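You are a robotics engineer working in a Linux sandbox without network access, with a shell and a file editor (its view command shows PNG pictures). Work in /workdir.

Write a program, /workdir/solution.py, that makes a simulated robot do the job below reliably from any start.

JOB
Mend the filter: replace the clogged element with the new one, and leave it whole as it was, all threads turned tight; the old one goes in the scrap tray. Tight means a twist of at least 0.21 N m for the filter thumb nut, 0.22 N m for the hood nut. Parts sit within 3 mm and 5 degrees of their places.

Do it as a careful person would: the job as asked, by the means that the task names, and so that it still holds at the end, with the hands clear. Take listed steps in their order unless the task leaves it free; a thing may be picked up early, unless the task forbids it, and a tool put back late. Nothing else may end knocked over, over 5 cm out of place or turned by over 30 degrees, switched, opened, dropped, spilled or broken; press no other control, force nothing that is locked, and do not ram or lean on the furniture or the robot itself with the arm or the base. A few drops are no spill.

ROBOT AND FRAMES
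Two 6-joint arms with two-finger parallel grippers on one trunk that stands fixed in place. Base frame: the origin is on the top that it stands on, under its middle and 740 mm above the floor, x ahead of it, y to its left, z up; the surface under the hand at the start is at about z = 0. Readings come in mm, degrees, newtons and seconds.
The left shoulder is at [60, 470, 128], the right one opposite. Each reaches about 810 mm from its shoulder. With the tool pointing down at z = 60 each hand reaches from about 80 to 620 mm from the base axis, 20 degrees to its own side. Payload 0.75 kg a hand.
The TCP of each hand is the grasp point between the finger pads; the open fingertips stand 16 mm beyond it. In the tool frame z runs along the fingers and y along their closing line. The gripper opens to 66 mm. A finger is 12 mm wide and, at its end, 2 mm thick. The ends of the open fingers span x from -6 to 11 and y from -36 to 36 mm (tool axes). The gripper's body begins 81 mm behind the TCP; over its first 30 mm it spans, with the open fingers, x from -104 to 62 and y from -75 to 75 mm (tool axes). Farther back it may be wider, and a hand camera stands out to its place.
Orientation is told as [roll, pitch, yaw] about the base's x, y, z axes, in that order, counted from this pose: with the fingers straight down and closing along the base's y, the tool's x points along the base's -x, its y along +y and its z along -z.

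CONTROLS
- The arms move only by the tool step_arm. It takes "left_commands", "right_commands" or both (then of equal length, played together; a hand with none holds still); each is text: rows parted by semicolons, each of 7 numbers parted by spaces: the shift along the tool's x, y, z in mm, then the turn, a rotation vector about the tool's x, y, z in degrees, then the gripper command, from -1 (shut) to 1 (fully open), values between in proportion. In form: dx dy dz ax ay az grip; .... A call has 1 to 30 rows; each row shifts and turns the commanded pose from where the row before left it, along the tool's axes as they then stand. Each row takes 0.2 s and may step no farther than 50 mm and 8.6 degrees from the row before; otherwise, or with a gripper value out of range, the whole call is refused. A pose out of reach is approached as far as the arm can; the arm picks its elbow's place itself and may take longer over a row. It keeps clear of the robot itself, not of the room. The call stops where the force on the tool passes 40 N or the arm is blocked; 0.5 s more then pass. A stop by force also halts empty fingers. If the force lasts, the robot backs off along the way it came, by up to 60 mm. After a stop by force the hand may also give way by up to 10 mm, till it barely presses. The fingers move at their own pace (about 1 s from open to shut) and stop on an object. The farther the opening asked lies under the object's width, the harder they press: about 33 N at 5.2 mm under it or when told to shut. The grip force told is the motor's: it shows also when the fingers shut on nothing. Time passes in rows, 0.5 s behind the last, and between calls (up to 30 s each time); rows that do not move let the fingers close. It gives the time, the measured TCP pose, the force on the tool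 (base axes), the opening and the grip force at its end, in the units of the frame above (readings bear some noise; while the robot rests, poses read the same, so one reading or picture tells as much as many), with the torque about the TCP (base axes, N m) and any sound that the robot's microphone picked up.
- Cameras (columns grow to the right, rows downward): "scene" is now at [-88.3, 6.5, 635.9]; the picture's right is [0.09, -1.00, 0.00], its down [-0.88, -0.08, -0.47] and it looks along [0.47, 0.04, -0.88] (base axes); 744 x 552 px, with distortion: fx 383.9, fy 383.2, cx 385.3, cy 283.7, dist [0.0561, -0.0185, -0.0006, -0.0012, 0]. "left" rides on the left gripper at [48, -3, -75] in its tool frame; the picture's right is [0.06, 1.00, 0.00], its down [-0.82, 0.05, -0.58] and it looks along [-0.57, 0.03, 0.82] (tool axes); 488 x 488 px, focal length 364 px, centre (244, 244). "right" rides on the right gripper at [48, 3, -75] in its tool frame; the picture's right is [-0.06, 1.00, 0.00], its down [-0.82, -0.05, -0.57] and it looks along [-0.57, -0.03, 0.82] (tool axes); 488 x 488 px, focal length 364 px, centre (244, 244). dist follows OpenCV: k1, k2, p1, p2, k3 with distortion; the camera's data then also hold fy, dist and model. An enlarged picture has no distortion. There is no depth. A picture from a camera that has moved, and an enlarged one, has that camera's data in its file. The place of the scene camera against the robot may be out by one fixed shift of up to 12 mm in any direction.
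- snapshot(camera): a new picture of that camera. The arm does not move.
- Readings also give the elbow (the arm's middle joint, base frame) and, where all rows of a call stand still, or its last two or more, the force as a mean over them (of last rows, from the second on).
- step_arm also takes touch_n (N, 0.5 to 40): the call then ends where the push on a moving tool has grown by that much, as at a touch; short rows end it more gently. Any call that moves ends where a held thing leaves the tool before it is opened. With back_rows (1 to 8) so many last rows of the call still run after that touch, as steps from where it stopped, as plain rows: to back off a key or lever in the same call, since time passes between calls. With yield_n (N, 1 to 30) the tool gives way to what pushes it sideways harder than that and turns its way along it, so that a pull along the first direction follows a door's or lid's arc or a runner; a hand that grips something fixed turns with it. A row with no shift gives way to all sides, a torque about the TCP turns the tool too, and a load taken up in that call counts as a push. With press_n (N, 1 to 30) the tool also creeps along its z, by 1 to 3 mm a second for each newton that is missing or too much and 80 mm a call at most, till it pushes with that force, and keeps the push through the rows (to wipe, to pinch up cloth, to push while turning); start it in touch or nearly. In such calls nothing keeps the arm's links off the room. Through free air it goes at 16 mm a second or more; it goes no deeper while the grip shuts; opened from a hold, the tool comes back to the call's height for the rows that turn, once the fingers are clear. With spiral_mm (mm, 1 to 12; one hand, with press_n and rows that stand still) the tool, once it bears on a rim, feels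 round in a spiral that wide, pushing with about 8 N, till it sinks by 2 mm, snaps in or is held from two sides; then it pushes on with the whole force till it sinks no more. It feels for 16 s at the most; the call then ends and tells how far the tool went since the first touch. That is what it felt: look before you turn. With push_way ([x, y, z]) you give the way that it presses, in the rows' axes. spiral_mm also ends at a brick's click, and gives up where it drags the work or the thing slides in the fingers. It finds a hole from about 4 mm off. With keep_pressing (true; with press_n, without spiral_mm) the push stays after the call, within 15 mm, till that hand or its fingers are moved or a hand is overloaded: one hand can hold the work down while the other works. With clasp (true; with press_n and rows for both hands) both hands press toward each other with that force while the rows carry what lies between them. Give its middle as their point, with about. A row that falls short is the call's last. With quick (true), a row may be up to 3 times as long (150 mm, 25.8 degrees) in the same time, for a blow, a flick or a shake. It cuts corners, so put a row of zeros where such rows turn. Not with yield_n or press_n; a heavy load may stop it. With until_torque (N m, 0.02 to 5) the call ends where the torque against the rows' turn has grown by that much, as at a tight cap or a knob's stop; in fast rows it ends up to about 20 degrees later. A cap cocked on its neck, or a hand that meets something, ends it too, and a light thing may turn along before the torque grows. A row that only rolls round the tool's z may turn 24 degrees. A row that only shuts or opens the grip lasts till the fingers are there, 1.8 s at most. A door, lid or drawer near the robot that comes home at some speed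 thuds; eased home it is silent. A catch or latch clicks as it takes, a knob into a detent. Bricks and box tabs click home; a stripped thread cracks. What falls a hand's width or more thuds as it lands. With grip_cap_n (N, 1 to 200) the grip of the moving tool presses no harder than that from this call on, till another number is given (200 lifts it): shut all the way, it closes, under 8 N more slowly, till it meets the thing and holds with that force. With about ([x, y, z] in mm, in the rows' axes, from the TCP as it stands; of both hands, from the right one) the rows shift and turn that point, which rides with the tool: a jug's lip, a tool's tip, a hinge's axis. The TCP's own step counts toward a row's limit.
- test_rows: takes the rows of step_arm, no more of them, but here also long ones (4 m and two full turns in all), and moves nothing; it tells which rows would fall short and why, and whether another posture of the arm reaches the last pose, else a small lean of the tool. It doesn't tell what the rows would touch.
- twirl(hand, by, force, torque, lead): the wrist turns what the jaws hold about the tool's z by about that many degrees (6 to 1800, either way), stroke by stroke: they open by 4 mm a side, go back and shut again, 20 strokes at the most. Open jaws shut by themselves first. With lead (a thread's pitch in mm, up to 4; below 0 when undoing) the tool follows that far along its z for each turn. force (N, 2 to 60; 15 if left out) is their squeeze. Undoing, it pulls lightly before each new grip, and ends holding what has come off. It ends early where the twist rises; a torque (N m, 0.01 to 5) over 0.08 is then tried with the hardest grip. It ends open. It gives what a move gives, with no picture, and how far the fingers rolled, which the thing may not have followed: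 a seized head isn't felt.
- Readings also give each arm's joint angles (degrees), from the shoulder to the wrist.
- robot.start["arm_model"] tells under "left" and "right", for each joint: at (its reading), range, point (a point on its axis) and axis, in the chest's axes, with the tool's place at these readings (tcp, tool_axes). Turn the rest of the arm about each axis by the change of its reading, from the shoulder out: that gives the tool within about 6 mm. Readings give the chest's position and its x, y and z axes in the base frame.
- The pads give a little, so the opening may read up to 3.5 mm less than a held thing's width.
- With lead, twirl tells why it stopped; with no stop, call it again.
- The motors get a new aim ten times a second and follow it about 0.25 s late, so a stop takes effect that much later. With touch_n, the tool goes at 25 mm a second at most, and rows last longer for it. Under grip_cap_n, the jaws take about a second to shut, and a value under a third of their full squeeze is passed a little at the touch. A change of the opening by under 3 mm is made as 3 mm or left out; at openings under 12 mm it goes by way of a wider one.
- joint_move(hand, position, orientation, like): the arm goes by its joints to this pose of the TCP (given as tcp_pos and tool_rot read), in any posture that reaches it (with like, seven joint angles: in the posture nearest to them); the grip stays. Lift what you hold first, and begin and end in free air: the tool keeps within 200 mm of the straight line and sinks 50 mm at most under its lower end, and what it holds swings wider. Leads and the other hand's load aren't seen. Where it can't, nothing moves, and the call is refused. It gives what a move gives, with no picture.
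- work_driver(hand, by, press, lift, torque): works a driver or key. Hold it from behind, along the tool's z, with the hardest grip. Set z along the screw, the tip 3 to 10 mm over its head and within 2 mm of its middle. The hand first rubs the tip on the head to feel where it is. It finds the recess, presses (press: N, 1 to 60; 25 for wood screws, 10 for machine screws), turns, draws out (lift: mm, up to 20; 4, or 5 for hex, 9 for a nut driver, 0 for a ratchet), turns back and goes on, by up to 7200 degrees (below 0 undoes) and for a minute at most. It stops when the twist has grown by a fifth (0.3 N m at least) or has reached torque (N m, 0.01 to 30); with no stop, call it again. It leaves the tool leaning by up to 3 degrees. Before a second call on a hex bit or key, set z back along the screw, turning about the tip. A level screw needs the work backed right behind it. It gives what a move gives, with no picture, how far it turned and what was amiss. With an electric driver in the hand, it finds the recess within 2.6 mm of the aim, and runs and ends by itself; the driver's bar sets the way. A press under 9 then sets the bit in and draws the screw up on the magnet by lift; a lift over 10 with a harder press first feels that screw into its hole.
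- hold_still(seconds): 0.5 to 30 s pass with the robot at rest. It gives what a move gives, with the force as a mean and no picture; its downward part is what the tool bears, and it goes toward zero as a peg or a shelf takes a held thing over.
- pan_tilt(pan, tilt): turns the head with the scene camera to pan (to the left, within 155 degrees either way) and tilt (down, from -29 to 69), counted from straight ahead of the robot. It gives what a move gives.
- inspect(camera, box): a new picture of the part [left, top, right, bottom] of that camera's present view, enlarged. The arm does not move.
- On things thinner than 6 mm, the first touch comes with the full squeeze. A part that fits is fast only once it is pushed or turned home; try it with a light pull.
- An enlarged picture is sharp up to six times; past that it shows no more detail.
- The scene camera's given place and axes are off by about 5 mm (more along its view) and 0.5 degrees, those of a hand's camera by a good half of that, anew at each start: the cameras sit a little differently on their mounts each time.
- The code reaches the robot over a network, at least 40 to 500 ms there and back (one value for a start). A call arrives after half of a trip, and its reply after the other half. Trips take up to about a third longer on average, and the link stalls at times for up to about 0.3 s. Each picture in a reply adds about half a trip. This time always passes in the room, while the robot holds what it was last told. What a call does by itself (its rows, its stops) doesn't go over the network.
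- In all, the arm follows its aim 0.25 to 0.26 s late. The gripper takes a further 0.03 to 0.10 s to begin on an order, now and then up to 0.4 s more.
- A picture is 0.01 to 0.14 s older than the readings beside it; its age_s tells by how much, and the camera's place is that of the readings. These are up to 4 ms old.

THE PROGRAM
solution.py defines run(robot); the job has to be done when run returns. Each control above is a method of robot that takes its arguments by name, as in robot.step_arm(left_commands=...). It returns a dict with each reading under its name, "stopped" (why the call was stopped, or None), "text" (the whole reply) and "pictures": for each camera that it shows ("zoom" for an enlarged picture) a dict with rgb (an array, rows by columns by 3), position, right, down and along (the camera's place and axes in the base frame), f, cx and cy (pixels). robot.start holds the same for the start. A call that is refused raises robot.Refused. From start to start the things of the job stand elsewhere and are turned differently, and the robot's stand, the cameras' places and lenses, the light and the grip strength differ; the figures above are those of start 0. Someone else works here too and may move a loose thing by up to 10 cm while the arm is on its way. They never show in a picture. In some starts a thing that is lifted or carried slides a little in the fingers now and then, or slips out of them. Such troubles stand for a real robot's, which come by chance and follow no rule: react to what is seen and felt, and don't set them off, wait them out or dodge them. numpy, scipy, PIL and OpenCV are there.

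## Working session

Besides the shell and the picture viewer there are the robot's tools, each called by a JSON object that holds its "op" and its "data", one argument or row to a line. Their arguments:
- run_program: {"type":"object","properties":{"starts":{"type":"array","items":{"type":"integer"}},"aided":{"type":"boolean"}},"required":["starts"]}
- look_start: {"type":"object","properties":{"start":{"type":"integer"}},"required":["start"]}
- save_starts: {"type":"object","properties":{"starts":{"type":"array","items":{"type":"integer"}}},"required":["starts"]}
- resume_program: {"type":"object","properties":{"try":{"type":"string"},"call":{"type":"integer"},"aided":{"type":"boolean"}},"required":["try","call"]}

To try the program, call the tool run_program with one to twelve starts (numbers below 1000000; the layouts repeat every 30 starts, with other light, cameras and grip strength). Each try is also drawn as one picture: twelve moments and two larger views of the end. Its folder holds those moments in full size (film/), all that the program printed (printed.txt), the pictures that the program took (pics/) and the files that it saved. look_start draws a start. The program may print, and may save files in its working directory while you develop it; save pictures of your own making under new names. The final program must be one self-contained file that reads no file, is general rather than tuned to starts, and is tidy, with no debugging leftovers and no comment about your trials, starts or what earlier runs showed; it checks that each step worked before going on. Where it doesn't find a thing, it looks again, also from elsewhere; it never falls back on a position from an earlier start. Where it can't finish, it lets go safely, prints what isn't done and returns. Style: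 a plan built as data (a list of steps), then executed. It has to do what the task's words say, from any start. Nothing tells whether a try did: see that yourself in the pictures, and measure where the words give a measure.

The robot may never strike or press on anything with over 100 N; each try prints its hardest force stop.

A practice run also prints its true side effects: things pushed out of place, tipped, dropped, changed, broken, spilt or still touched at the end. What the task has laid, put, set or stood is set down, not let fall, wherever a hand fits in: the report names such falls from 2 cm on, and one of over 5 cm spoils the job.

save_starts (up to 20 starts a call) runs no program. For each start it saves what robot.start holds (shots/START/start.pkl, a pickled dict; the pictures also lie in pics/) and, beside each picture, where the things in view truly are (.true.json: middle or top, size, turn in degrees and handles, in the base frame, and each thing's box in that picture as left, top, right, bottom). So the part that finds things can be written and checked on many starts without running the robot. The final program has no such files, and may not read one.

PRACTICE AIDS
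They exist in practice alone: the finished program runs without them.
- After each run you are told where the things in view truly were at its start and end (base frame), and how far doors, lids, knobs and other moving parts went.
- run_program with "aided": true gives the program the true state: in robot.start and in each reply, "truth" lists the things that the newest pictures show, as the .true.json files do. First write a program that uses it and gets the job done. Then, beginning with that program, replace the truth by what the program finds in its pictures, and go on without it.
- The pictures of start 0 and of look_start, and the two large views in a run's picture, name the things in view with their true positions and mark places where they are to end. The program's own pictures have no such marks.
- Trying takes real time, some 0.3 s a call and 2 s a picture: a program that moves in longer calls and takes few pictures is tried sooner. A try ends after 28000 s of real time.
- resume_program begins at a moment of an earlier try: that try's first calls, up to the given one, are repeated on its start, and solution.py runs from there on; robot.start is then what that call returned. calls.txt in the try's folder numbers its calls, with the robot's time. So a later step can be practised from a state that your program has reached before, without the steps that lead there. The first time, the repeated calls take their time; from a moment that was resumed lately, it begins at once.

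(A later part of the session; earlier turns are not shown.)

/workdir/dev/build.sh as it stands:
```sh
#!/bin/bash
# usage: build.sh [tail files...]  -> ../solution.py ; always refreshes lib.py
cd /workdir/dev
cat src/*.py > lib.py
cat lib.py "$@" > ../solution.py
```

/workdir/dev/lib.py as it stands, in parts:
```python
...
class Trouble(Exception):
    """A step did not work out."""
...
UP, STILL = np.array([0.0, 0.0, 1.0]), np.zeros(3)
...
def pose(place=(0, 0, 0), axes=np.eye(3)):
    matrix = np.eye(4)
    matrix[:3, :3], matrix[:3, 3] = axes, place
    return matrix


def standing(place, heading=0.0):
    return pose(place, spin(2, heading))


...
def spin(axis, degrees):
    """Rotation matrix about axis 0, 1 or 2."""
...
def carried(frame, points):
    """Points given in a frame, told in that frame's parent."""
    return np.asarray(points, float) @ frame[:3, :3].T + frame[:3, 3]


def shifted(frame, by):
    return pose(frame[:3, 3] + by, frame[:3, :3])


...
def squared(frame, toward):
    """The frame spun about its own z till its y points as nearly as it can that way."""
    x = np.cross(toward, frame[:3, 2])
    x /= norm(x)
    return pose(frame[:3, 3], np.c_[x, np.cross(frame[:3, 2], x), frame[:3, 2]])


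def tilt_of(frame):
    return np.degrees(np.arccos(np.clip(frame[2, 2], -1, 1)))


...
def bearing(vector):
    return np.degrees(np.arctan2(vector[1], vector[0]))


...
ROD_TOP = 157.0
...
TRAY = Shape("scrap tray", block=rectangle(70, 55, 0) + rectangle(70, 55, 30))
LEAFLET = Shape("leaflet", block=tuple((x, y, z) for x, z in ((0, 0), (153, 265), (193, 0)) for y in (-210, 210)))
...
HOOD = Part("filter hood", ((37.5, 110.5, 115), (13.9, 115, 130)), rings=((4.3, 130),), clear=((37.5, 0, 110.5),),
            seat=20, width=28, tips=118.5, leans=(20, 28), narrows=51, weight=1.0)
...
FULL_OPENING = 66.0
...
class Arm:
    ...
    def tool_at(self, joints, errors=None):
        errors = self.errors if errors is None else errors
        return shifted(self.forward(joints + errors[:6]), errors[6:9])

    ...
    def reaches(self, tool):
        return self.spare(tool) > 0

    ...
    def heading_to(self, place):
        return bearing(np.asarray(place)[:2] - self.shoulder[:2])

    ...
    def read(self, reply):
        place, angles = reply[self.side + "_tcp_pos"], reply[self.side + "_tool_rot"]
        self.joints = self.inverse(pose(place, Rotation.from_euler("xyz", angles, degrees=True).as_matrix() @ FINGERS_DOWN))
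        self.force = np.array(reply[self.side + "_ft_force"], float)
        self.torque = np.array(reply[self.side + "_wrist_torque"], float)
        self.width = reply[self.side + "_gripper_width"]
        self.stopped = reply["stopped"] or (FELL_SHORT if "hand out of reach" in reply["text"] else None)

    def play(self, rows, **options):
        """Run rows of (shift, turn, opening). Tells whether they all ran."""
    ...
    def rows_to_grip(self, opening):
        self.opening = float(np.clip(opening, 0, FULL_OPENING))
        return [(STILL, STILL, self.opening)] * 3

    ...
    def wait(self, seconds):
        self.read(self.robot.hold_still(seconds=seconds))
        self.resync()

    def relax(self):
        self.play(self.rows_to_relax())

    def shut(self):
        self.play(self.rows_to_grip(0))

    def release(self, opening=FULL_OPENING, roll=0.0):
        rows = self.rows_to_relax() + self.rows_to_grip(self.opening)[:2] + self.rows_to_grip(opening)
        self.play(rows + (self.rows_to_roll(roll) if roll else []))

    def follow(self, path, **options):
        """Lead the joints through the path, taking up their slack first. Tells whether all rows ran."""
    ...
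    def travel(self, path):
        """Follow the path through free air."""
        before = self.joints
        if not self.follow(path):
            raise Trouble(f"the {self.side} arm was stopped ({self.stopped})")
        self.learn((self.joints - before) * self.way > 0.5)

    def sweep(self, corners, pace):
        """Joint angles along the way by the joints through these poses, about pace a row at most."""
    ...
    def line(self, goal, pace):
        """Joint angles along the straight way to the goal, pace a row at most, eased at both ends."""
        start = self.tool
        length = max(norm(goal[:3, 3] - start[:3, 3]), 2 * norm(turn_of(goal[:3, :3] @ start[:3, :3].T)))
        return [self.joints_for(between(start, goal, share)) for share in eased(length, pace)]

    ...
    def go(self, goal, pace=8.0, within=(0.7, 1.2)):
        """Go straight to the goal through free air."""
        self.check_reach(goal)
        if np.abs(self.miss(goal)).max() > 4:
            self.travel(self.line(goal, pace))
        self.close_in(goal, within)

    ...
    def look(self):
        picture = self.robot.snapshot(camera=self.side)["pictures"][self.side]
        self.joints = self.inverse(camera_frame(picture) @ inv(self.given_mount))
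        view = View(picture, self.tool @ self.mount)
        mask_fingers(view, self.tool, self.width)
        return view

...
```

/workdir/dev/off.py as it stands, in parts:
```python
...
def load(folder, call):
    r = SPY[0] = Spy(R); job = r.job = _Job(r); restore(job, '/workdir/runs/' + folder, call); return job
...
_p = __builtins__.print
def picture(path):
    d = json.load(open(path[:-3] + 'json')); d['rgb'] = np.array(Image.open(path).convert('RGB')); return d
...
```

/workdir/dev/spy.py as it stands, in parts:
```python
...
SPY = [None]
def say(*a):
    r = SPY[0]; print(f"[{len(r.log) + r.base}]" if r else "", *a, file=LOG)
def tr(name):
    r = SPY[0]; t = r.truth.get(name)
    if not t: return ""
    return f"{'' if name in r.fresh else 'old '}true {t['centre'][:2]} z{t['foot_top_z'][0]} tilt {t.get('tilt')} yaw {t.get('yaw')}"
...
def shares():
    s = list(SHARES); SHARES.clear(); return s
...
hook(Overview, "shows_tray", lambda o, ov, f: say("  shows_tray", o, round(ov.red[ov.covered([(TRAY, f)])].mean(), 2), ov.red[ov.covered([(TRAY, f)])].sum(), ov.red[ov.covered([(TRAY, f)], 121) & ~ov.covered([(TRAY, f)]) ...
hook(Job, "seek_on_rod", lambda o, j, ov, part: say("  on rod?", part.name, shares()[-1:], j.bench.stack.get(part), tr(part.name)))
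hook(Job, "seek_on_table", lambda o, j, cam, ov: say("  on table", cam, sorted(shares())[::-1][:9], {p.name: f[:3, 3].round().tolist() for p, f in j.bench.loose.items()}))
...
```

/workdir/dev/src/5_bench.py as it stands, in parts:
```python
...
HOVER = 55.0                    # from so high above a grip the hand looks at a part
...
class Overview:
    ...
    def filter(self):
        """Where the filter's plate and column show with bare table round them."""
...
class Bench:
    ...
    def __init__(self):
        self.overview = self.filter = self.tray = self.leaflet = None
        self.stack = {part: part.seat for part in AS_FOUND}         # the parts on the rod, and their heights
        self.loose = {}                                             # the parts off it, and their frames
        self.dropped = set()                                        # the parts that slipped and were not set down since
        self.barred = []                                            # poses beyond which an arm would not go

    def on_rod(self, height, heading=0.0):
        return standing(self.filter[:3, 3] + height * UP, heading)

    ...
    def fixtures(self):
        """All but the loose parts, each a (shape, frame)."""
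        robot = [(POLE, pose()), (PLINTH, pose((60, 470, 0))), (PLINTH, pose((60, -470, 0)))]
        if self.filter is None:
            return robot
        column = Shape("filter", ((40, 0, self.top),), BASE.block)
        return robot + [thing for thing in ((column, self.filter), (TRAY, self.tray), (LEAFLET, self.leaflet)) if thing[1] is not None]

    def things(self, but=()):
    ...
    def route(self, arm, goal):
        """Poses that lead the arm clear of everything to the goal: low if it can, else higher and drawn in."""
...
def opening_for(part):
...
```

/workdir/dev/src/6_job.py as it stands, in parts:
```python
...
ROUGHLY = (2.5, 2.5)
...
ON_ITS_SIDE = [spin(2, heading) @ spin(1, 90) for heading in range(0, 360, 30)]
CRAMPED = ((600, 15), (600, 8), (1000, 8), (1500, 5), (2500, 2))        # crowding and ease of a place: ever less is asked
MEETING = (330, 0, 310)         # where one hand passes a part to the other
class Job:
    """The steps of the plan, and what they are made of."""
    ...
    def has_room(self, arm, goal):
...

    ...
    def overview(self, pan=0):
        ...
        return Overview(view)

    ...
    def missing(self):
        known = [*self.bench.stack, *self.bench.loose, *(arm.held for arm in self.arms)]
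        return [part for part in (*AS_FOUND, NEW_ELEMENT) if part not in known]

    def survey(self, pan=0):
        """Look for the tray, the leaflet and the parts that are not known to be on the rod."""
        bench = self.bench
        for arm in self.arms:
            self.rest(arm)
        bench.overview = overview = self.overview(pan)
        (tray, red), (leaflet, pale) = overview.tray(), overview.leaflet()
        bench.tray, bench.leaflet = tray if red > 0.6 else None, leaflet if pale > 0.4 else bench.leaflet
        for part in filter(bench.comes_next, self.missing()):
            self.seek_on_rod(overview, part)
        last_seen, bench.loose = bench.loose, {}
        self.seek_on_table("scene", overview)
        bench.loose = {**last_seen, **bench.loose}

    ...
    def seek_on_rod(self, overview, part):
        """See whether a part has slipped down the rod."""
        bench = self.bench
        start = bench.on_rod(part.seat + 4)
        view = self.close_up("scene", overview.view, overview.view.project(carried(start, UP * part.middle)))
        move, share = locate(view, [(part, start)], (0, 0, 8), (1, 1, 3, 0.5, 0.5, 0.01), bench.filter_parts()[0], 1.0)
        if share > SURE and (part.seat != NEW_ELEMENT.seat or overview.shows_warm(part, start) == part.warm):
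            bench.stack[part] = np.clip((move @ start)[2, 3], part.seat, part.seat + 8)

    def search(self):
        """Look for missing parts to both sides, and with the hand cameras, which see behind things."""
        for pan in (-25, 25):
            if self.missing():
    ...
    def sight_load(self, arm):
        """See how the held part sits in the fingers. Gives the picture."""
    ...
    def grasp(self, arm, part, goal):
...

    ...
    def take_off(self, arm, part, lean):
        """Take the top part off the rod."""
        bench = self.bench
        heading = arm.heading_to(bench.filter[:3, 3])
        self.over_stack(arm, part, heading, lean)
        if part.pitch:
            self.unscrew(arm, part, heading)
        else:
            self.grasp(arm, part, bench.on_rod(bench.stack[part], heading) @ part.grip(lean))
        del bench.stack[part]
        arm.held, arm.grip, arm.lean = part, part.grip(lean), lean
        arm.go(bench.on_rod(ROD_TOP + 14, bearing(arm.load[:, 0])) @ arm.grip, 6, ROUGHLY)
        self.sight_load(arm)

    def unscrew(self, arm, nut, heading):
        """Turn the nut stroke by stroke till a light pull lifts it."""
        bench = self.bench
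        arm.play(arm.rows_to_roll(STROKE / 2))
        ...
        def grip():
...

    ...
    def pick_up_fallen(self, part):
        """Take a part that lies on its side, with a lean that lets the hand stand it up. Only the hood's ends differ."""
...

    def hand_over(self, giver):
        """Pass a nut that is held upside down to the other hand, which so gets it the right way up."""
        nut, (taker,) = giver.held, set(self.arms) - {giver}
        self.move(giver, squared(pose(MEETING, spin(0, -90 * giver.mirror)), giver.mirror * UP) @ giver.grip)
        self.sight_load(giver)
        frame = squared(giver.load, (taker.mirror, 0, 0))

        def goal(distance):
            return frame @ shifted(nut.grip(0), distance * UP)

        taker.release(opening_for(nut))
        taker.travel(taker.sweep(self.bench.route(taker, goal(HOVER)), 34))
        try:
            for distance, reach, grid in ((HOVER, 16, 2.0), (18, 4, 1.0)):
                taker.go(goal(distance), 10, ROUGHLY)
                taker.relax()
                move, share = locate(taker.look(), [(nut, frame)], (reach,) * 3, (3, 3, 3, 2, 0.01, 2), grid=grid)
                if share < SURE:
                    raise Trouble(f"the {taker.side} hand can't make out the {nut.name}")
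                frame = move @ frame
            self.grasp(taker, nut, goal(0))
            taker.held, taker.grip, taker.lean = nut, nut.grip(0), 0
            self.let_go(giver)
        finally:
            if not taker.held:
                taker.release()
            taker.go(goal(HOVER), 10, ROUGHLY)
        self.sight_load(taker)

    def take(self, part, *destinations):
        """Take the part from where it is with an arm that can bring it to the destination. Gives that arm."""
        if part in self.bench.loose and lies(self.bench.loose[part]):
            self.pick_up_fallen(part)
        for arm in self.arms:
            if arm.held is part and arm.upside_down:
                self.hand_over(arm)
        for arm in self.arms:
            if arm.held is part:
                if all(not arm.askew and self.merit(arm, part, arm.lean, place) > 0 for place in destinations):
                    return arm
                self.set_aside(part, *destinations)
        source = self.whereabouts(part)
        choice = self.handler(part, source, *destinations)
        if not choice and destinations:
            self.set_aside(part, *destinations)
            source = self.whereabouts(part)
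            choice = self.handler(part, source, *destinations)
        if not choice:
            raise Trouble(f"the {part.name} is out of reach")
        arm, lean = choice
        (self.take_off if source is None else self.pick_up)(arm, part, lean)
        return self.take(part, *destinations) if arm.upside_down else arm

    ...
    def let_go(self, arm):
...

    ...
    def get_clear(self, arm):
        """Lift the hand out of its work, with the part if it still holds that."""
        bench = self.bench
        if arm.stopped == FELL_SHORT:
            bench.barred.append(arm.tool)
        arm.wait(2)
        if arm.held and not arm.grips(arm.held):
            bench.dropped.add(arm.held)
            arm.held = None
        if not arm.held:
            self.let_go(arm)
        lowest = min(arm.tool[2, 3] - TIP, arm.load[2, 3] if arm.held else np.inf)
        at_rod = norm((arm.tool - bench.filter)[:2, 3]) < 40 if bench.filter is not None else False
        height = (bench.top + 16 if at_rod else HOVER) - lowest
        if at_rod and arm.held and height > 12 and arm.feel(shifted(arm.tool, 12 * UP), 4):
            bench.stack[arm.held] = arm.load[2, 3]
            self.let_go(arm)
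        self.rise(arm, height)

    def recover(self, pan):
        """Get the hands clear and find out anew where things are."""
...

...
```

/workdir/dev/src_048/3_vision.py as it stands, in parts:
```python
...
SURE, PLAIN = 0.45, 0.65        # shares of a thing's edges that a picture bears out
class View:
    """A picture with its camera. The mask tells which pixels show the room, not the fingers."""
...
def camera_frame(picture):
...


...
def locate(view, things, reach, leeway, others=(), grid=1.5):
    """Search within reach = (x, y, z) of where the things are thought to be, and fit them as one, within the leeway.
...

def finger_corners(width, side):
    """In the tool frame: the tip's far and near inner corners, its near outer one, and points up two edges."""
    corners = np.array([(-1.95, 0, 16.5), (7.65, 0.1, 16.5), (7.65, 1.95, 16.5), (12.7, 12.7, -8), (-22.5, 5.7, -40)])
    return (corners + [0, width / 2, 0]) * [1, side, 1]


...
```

```bash
cd /workdir/dev; cp -r src src_055; python3 - <<'E'
import re
def sub(path, old, new):
    s = open(path).read(); assert s.count(old) == 1, (old, s.count(old)); open(path, 'w').write(s.replace(old, new))
B, J = 'src/5_bench.py', 'src/6_job.py'
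sub(B, '''        self.barred = []   ''', '''        self.cocked = None                                          # the hood's frame, if it has fallen on the rod's tip
        self.barred = []   ''')
sub(B, '''        return robot + [thing for thing in ((column, self.filter), (TRAY, self.tray), (LEAFLET, self.leaflet)) if thing[1] is not None]
''', '''        things = (column, self.filter), (HOOD, self.cocked), (TRAY, self.tray), (LEAFLET, self.leaflet)
        return robot + [thing for thing in things if thing[1] is not None]
''')
sub(J, '''CRAMPED = (''', '''COCKED = [standing(STILL, heading) @ pose((-8, 0, 44), spin(1, tilt)) for heading in range(0, 360, 30) for tilt in (5, 12, 20)]
CRAMPED = (''')
sub(J, '''        known = [*self.bench.stack, *self.bench.loose, *(arm.held for arm in self.arms)]
''', '''        known = [*self.bench.stack, *self.bench.loose, *(arm.held for arm in self.arms), *[HOOD] * (self.bench.cocked is not None)]
''')
sub(J, '''        for part in filter(bench.comes_next, self.missing()):
''', '''        bench.cocked = None
        for part in filter(bench.comes_next, self.missing()):
''')
sub(J, '''        """See whether a part has slipped down the rod."""''', '''        """See whether a part has slipped down the rod. If the hood's hole has missed the rod, it hangs cocked on the tip."""''')
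sub(J, '''            bench.stack[part] = np.clip((move @ start)[2, 3], part.seat, part.seat + 8)
''', '''            bench.stack[part] = np.clip((move @ start)[2, 3], part.seat, part.seat + 8)
        elif part is HOOD:
            frame, share = max((locate_aloft(view, part, bench.filter @ frame, (8, 8, 0), 2.0) for frame in COCKED), key=lambda fit: fit[1])
            bench.cocked = frame if share > PLAIN else None
''')
sub(J, '''    def hand_over(self, giver):''', '''    def take_aloft(self, arm, part, frame, lean):
        """Take a part that is off the ground, coming along its axis and looking twice on the way."""
        for distance, reach, grid in ((HOVER, 16, 2.0), (18, 4, 1.0)):
            arm.go(frame @ shifted(part.grip(lean), distance * UP), 10, ROUGHLY)
            arm.relax()
            frame, share = locate_aloft(arm.look(), part, frame, (reach,) * 3, grid)
            if share < SURE:
                raise Trouble(f"the {arm.side} hand can't make out the {part.name}")
        self.grasp(arm, part, frame @ part.grip(lean))
        arm.held, arm.grip, arm.lean = part, part.grip(lean), lean

    def take_cocked_hood(self):
        """Take the hood as it hangs on the rod's tip, set it straight and lift it off."""
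        bench, options = self.bench, []
        for arm, aside, lean in product(self.arms, (0, 30, -30), (0, 20, 35, 45)):
            heading = arm.heading_to(bench.filter[:3, 3]) + aside
            frame = squared(bench.cocked, spin(2, heading)[:, 1])
            above, *further = (at @ HOOD.grip(lean) for at in (frame @ pose(HOVER * UP), frame, bench.on_rod(ROD_TOP + 14, heading)))
            if self.has_room(arm, above):
                options.append((min(*map(arm.spare, (above, *further)), 25) - abs(aside) / 10 - abs(lean - 20) / 5, arm, frame, heading, lean))
        if not options:
            raise Trouble("the cocked hood is out of reach")
        _, arm, frame, heading, lean = max(options, key=lambda option: option[0])
        self.move(arm, frame @ shifted(HOOD.grip(lean), HOVER * UP))
        arm.play(arm.rows_to_grip(FULL_OPENING))
        self.take_aloft(arm, HOOD, frame, lean)
        bench.cocked = None
        arm.go(bench.on_rod(HOOD.narrows + 6, heading) @ arm.grip, 4, ROUGHLY)
        self.lift_off(arm)

    def hand_over(self, giver):''')
sub(J, '''        frame = squared(giver.load, (taker.mirror, 0, 0))

        def goal(distance):
            return frame @ shifted(nut.grip(0), distance * UP)

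        taker.release(opening_for(nut))
        taker.travel(taker.sweep(self.bench.route(taker, goal(HOVER)), 34))
        try:
            for distance, reach, grid in ((HOVER, 16, 2.0), (18, 4, 1.0)):
                taker.go(goal(distance), 10, ROUGHLY)
                taker.relax()
                move, share = locate(taker.look(), [(nut, frame)], (reach,) * 3, (3, 3, 3, 2, 0.01, 2), grid=grid)
                if share < SURE:
                    raise Trouble(f"the {taker.side} hand can't make out the {nut.name}")
                frame = move @ frame
            self.grasp(taker, nut, goal(0))
            taker.held, taker.grip, taker.lean = nut, nut.grip(0), 0
            self.let_go(giver)
        finally:
            if not taker.held:
                taker.release()
            taker.go(goal(HOVER), 10, ROUGHLY)
''', '''        frame = squared(giver.load, (taker.mirror, 0, 0))
        apart = frame @ shifted(nut.grip(0), HOVER * UP)
        taker.release(opening_for(nut))
        taker.travel(taker.sweep(self.bench.route(taker, apart), 34))
        try:
            self.take_aloft(taker, nut, frame, 0)
            self.let_go(giver)
        finally:
            if not taker.held:
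                taker.release()
            taker.go(apart, 10, ROUGHLY)
''')
sub(J, '''        arm.held, arm.grip, arm.lean = part, part.grip(lean), lean
        arm.go(bench.on_rod(ROD_TOP + 14, bearing(arm.load[:, 0])) @ arm.grip, 6, ROUGHLY)
        self.sight_load(arm)
''', '''        arm.held, arm.grip, arm.lean = part, part.grip(lean), lean
        self.lift_off(arm)

    def lift_off(self, arm):
        arm.go(self.bench.on_rod(ROD_TOP + 14, bearing(arm.load[:, 0])) @ arm.grip, 6, ROUGHLY)
        self.sight_load(arm)
''')
sub(J, '''            self.pick_up_fallen(part)
        for arm''', '''            self.pick_up_fallen(part)
        if part is HOOD and self.bench.cocked is not None:
            self.take_cocked_hood()
        for arm''')
sub(J, '''[:2, 3]) < 40 if bench.filter is not None else False
        height = (bench.top + 16 if at_rod else HOVER) - lowest
        if at_rod and arm.held and height > 12 and''', '''[:2, 3]) < 55 if bench.filter is not None else False
        height = (bench.top + 32 if at_rod else HOVER) - lowest
        if at_rod and arm.held and lowest < bench.top + 4 and''')
V = 'src/3_vision.py'
sub(V, '''def finger_corners(''', '''def locate_aloft(view, shape, frame, reach, grid):
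    """Find a thing that is off the ground, and may be tilted, near this frame. Gives its frame and its share."""
    move, share = locate(view, [(shape, frame)], reach, (3, 3, 3, *(2.01 - 2 * np.abs(frame[:3, 2]))), grid=grid)
    return move @ frame, share


def finger_corners(''')
E
./build.sh spy.py
cat > /tmp/t1.py <<'E'
exec(open('/workdir/dev/off.py').read())
job = load('055_start183', 272); b = job.bench
pic = picture('/workdir/runs/055_start183/pics/172_zoom.png'); v = b.overview.view
view = View(pic, v.frame @ inv(camera_frame(v.picture)) @ camera_frame(pic))
t=time.time()
fits = [locate_aloft(view, HOOD, b.filter @ f, (8,8,0), 2.0) for f in COCKED]
_p(time.time()-t, b.filter[:3,3])
for f, s in sorted(fits, key=lambda x:-x[1])[:8]: _p(round(s,2), carried(f, 65*UP), round(tilt_of(f),1), round(bearing(f[:,2])), f[:3,3])
E
python3 /tmp/t1.py
```

```text
3.923882484436035 [221.   2.   0.]
0.83 [233.6  -3.7 104.1] 20.4 -29 [213.8   7.4  43.2]
0.54 [236.   -7.9 105. ] 14.9 -23 [220.6  -1.5  42.2]
0.38 [231.8  -2.1 108. ] 12.6 -52 [222.9   9.1  44.6]
0.37 [208.2   8.2 106.3] 11.9 -149 [219.7  15.1  42.7]
0.36 [238.8   0.5 106.3] 19.3 -55 [226.6  18.2  45. ]
0.33 [195.3   2.4 103. ] 20.3 -152 [215.2  12.9  42.1]
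0.33 [207.2  -3.9 107.1] 11.8 151 [218.9 -10.3  43.5]
0.32 [209.4   3.7 107.2] 12.0 -176 [222.9   4.6  43.6]
```

```bash
cd /workdir/dev; cat > /tmp/t1.py <<'E'
exec(open('/workdir/dev/off.py').read())
job = load('055_start183', 272); b = job.bench
pic = picture('/workdir/runs/055_start183/pics/172_zoom.png'); v = b.overview.view
view = View(pic, v.frame @ inv(camera_frame(v.picture)) @ camera_frame(pic))
for reach in ((8,8,0),(12,12,0)):
  for tilts in ((20,),(16,),(24,),(12,)):
    out=[]
    for h in range(300, 361, 5):
        f = standing(STILL, h) @ pose((-8, 0, 44), spin(1, tilts[0]))
        f1, s1 = locate_aloft(view, HOOD, b.filter @ f, reach, 2.0)
        f2, s2 = locate_aloft(view, HOOD, f1, (4,4,0), 1.0)
        out.append(f"{s1:.2f}/{s2:.2f}")
    _p(reach, tilts, *out)
E
python3 /tmp/t1.py
```

```text
(8, 8, 0) (20,) 0.36/0.44 0.40/0.48 0.47/0.53 0.66/0.81 0.82/0.83 0.81/0.82 0.83/0.86 0.80/0.81 0.84/0.83 0.84/0.83 0.68/0.82 0.28/0.52 0.20/0.25
(8, 8, 0) (16,) 0.49/0.58 0.50/0.52 0.45/0.54 0.58/0.74 0.63/0.78 0.63/0.81 0.77/0.82 0.65/0.79 0.62/0.82 0.57/0.63 0.43/0.58 0.21/0.47 0.21/0.38
(8, 8, 0) (24,) 0.19/0.19 0.19/0.20 0.27/0.35 0.29/0.79 0.71/0.83 0.83/0.82 0.85/0.87 0.86/0.81 0.85/0.82 0.77/0.83 0.61/0.82 0.30/0.46 0.19/0.26
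(8, 8, 0) (12,) 0.38/0.54 0.37/0.49 0.46/0.54 0.43/0.56 0.49/0.58 0.52/0.55 0.54/0.58 0.50/0.55 0.48/0.51 0.35/0.51 0.28/0.52 0.20/0.49 0.21/0.23
(12, 12, 0) (20,) 0.43/0.47 0.43/0.53 0.52/0.69 0.66/0.81 0.82/0.83 0.81/0.82 0.83/0.86 0.80/0.81 0.84/0.83 0.84/0.83 0.70/0.81 0.39/0.64 0.28/0.37
(12, 12, 0) (16,) 0.51/0.52 0.50/0.52 0.53/0.57 0.59/0.68 0.63/0.78 0.63/0.81 0.77/0.82 0.65/0.79 0.61/0.81 0.63/0.81 0.55/0.63 0.45/0.52 0.34/0.46
(12, 12, 0) (24,) 0.24/0.35 0.26/0.40 0.29/0.58 0.57/0.81 0.74/0.83 0.83/0.82 0.85/0.87 0.86/0.81 0.85/0.82 0.77/0.83 0.62/0.83 0.39/0.48 0.26/0.34
(12, 12, 0) (12,) 0.43/0.52 0.47/0.53 0.48/0.55 0.56/0.59 0.58/0.60 0.52/0.55 0.52/0.57 0.52/0.57 0.50/0.49 0.51/0.52 0.45/0.50 0.45/0.50 0.34/0.48
```

```bash
cd /workdir/dev; python3 - <<'E'
def sub(path, old, new):
    s = open(path).read(); assert s.count(old) == 1, (old, s.count(old)); open(path, 'w').write(s.replace(old, new))
J = 'src/6_job.py'
sub(J, "range(0, 360, 30) for tilt in (5, 12, 20)]", "range(0, 360, 20) for tilt in (4, 12, 20)]")
sub(J, '''            frame, share = max((locate_aloft(view, part, bench.filter @ frame, (8, 8, 0), 2.0) for frame in COCKED), key=lambda fit: fit[1])
''', '''            frame, share = max((locate_aloft(view, part, bench.filter @ frame, (12, 12, 0), 2.0) for frame in COCKED), key=lambda fit: fit[1])
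            for _ in range(3):
                frame, share = locate_aloft(view, part, frame, (4, 4, 0), 1.0)
''')
E
cat >> spy.py <<'E'
_aloft = Job.take_aloft
def _ta(j, arm, part, frame, lean):
    say("  aloft", arm.side, lean, carried(frame, part.height / 2 * UP), f"tilt {tilt_of(frame):.0f}", tr(part.name)); shares(); _aloft(j, arm, part, frame, lean)
    say("  aloft", shares(), carried(arm.load, part.height / 2 * UP), f"tilt {tilt_of(arm.load):.0f}", tr(part.name))
Job.take_aloft = _ta
E
sed -i 's/j.bench.stack.get(part), tr(part.name)))/j.bench.stack.get(part), "COCKED" * (j.bench.cocked is not None), tr(part.name)))/' spy.py
cat > res.py <<'E'
RESUME = ("/workdir/runs/055_start183", 133)
AFTER = lambda job: job.recover(0)
LIMIT = 2
E
./build.sh spy.py res.py
```

```text
(no output)
```

{"op": "resume_program", "data": {
  "try": "055_start183",
  "call": 133,
  "aided": true
}}

```text
start 183: the program ran to its end; ended at 533 s after 130 calls; force stops 0; side effects: none; picture: runs/056_start183/film.png
truly, at the start (base frame, mm): new element middle [164.0, -207.0, 23.0], turned 103.0 degrees; baffle disc middle [220.0, 0.0, 78.0], turned -90.0 degrees; charcoal cartridge middle [220.0, 0.0, 92.0], turned -90.0 degrees; filter hood middle [220.0, 0.0, 85.0], turned -90.0 degrees; hood nut middle [220.0, 0.0, 160.0], turned -90.0 degrees; clogged element middle [220.0, 0.0, 51.0], turned -90.0 degrees; scrap tray top [227.0, 161.0, 4.0], turned -92.0 degrees; filter leaflet middle [441.0, -137.0, 133.0], turned -102.0 degrees; scrap tray middle [227.0, 161.0, 15.0], turned -92.0 degrees
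truly, at the end (base frame, mm): new element middle [164.0, -207.0, 23.0], turned 103.0 degrees; baffle disc middle [220.0, 0.0, 78.0], turned -90.0 degrees; charcoal cartridge middle [221.0, 0.0, 92.0], turned -90.0 degrees; clamp disc middle [221.0, 0.0, 107.0], turned -90.0 degrees; filter hood middle [417.0, -586.0, 65.0], turned -171.0 degrees; filter thumb nut middle [348.0, 193.0, 7.0], turned 73.0 degrees; hood nut middle [108.0, 162.0, 10.0], turned 146.0 degrees; clogged element middle [219.0, 1.0, 51.0], turned -90.0 degrees; scrap tray top [227.0, 161.0, 4.0], turned -92.0 degrees; scrap tray middle [227.0, 161.0, 15.0], turned -92.0 degrees; filter leaflet middle [441.0, -137.0, 133.0], turned -102.0 degrees
[263] The filter is mended.
```

```bash
cd /workdir/runs/056_start183; cut -c1-200 log.txt | head -30
```

```text
[141]   tray 1.00 [227.5 163.9] old true [227.0, 161.0] z0.0 tilt 0 yaw -92.0
[142]   on rod? filter hood [0.83] None COCKED true [233.0, -6.0] z24.0 tilt 20 yaw -90.0
[145]   on table scene [0.88, 0.73, 0.23, 0.18, 0.12] {'hood nut': [108.0, 167.0, 2.0], 'new element': [162.0, -205.0, 3.0]}
[145]   survey {'new element': ([162.0, -205.0, 3.0], 0), 'hood nut': ([108.0, 167.0, 2.0], 0)} tray [227.5 163.9] leaflet [ 351.3 -116.6]
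[145] == set_aside filter hood t 284.9
[147]   aloft right 20 [233.3  -4.4 104.1] tilt 20 true [233.0, -6.0] z24.0 tilt 20 yaw -90.0
[156]   grasp right w 27.1 miss [-0.4 -0.4  0.2]
[156]   aloft [0.84, 0.69] [232.5  -4.  102. ] tilt 20 true [233.0, -6.0] z24.0 tilt 20 yaw -90.0
[160]   load [0.8] lean 20 slid [-3.4  0.1 -0.6] [-0.   0.3  0. ] w 27.1 at [221.2   5.3 170.8] true [221.0, 4.0] z170.0 tilt 1 yaw -82.0
[165]   load [0.86] lean 20 slid [-3.3  0.1 -0.8] [-0.1  0.2  0. ] w 27.1 at [ 407.5 -590.9   54.7] true [414.0, -589.0] z56.0 tilt 1 yaw -172.0
[171]   feel True F [ 3.2 -0.9 16.6] tw -0.02 load [ 413.5 -586.5   -1.6]
[175]   part [0.85] [ 410.  -587.7   -1.3]  true [417.0, -586.0] z0.0 tilt 0 yaw -171.0
[176] == set_aside filter thumb nut t 355.3
[183]   cal left 0.75 [-0.5  0.4 -0.6] [ 0.8 -0.3  0.2 -1.  -0.3  1.   3.   2.5 -0.6]
[183]   top filter thumb nut [0.88] z 111.0 true [220.0, 0.0] z111.0 tilt 0 yaw -90.0
[187]   grasp left w 26.2 miss [ 0.8  0.7 -0.3]
[189]   feel True F [ -4.1  12.6 -24.1] tw 0.03 tool [218.9   2.  133.4]
[195]   grasp left w 26.1 miss [ 1.4  0.4 -0.5]
[198]   feel True F [ -3.3   9.9 -25.6] tw 0.06 tool [219.    2.2 134. ]
[204]   grasp left w 26.3 miss [ 0.7  0.7 -0.9]
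[206]   feel True F [ -5.   13.9 -25.5] tw 0.02 tool [218.9   1.7 136.1]
[210]   grasp left w 26.5 miss [0.7 0.7 0.4]
[212]   feel True F [ -5.9  11.6 -24.5] tw 0.06 tool [218.9   1.3 135.4]
[218]   grasp left w 26.6 miss [ 1.4 -0.3 -0.9]
[221]   feel True F [ -4.6  12.7 -25.2] tw 0.03 tool [219.1   2.6 138.1]
[225]   grasp left w 26.8 miss [ 1.3 -0.1 -0.6]
[228]   feel True F [ -5.2  14.4 -26.4] tw 0.09 tool [219.1   3.  139.7]
[233]   grasp left w 26.9 miss [ 0.7  0.7 -0.9]
[235]   feel True F [ -4.2  12.7 -24.4] tw 0.06 tool [219.    1.5 139.5]
[239]   grasp left w 26.9 miss [0.1 1.4 0.7]
```

View /workdir/runs/056_start183/film.png

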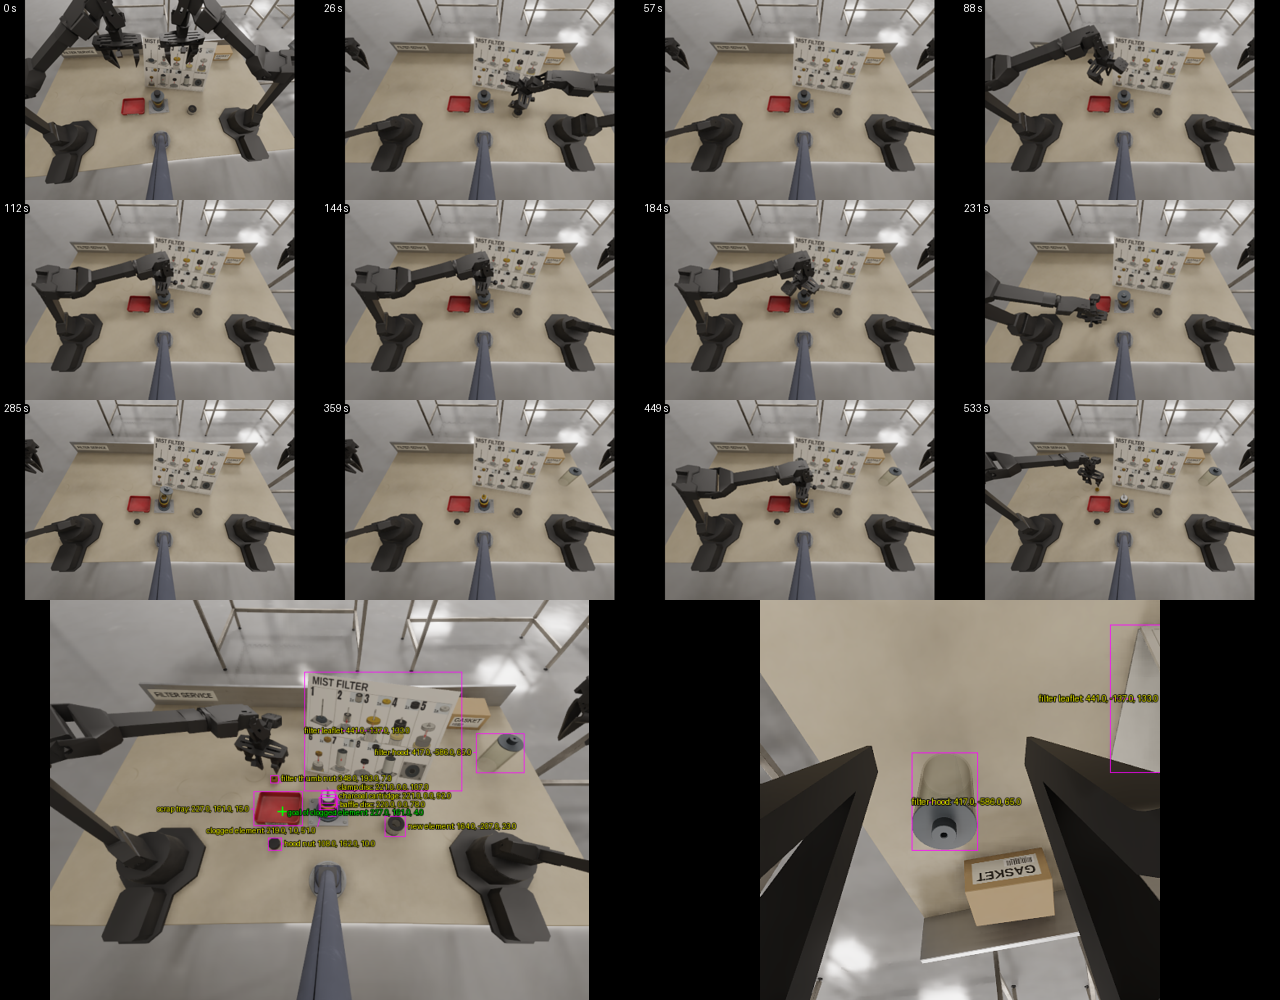

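```bash
cd /workdir/dev; cat > drop2.py <<'E'
# ---- DEV ONLY: let parts fall while they are lifted off the rod
DROP = dict(rng=None, steps=set(), p={"filter hood": 1.0}, other=0.6)
_lift = Job.lift_off
def _dlift(job, arm):
    r = SPY[0]
    if DROP["rng"] is None: DROP["rng"] = np.random.default_rng(int(abs(sum(r.start["left_tcp_pos"]) * 1000 + sum(r.start["right_tcp_pos"]) * 10)))
    rng = DROP["rng"]
    if r.step not in DROP["steps"]:
        DROP["steps"].add(r.step)
        if rng.random() < DROP["p"].get(arm.held.name, DROP["other"]):
            path = arm.line(job.bench.on_rod(ROD_TOP + 14, bearing(arm.load[:, 0])) @ arm.grip, 6)
            zs = np.array([(arm.tool_at(q) @ inv(arm.grip))[2, 3] for q in path])
            z0 = rng.uniform(zs[0] + 12 if zs[0] < 150 else zs[0], 170) if arm.held is not HOOD else rng.uniform(50, 165)
            k = max(int(np.argmax(zs >= z0)), 1); name = arm.held.name
            play = arm.play
            def dropping(rows, **o):
                return play([(s, t, w if i < k else min(arm.width + 8, 66)) for i, (s, t, w) in enumerate(rows)], **o)
            arm.play = dropping; arm.follow(path[:k + 3]); del arm.play
            arm.wait(1); arm.go(shifted(arm.tool, 14 * UP), 10, ROUGHLY) if arm.reaches(shifted(arm.tool, 14 * UP)) else None
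            arm.shut(); arm.wait(1)
            say("DROP", name, "from", round(z0))
            raise Trouble("dropped " + name)
    return _lift(job, arm)
Job.lift_off = _dlift
_recover = Job.recover
def _rec(job, pan):
    _recover(job, pan); r = SPY[0]
    say("LANDED", r.busy, tr(r.busy), "| seen", [(f[:3, 3].round().tolist(), round(tilt_of(f))) for p, f in job.bench.loose.items() if p.name == r.busy], [round(h) for p, h in job.bench.stack.items() if p.name == r.busy], "COCKED" * (job.bench.cocked is not None))
Job.recover = _rec
LIMIT = 8
E
./build.sh spy.py drop2.py
```

```text
(no output)
```

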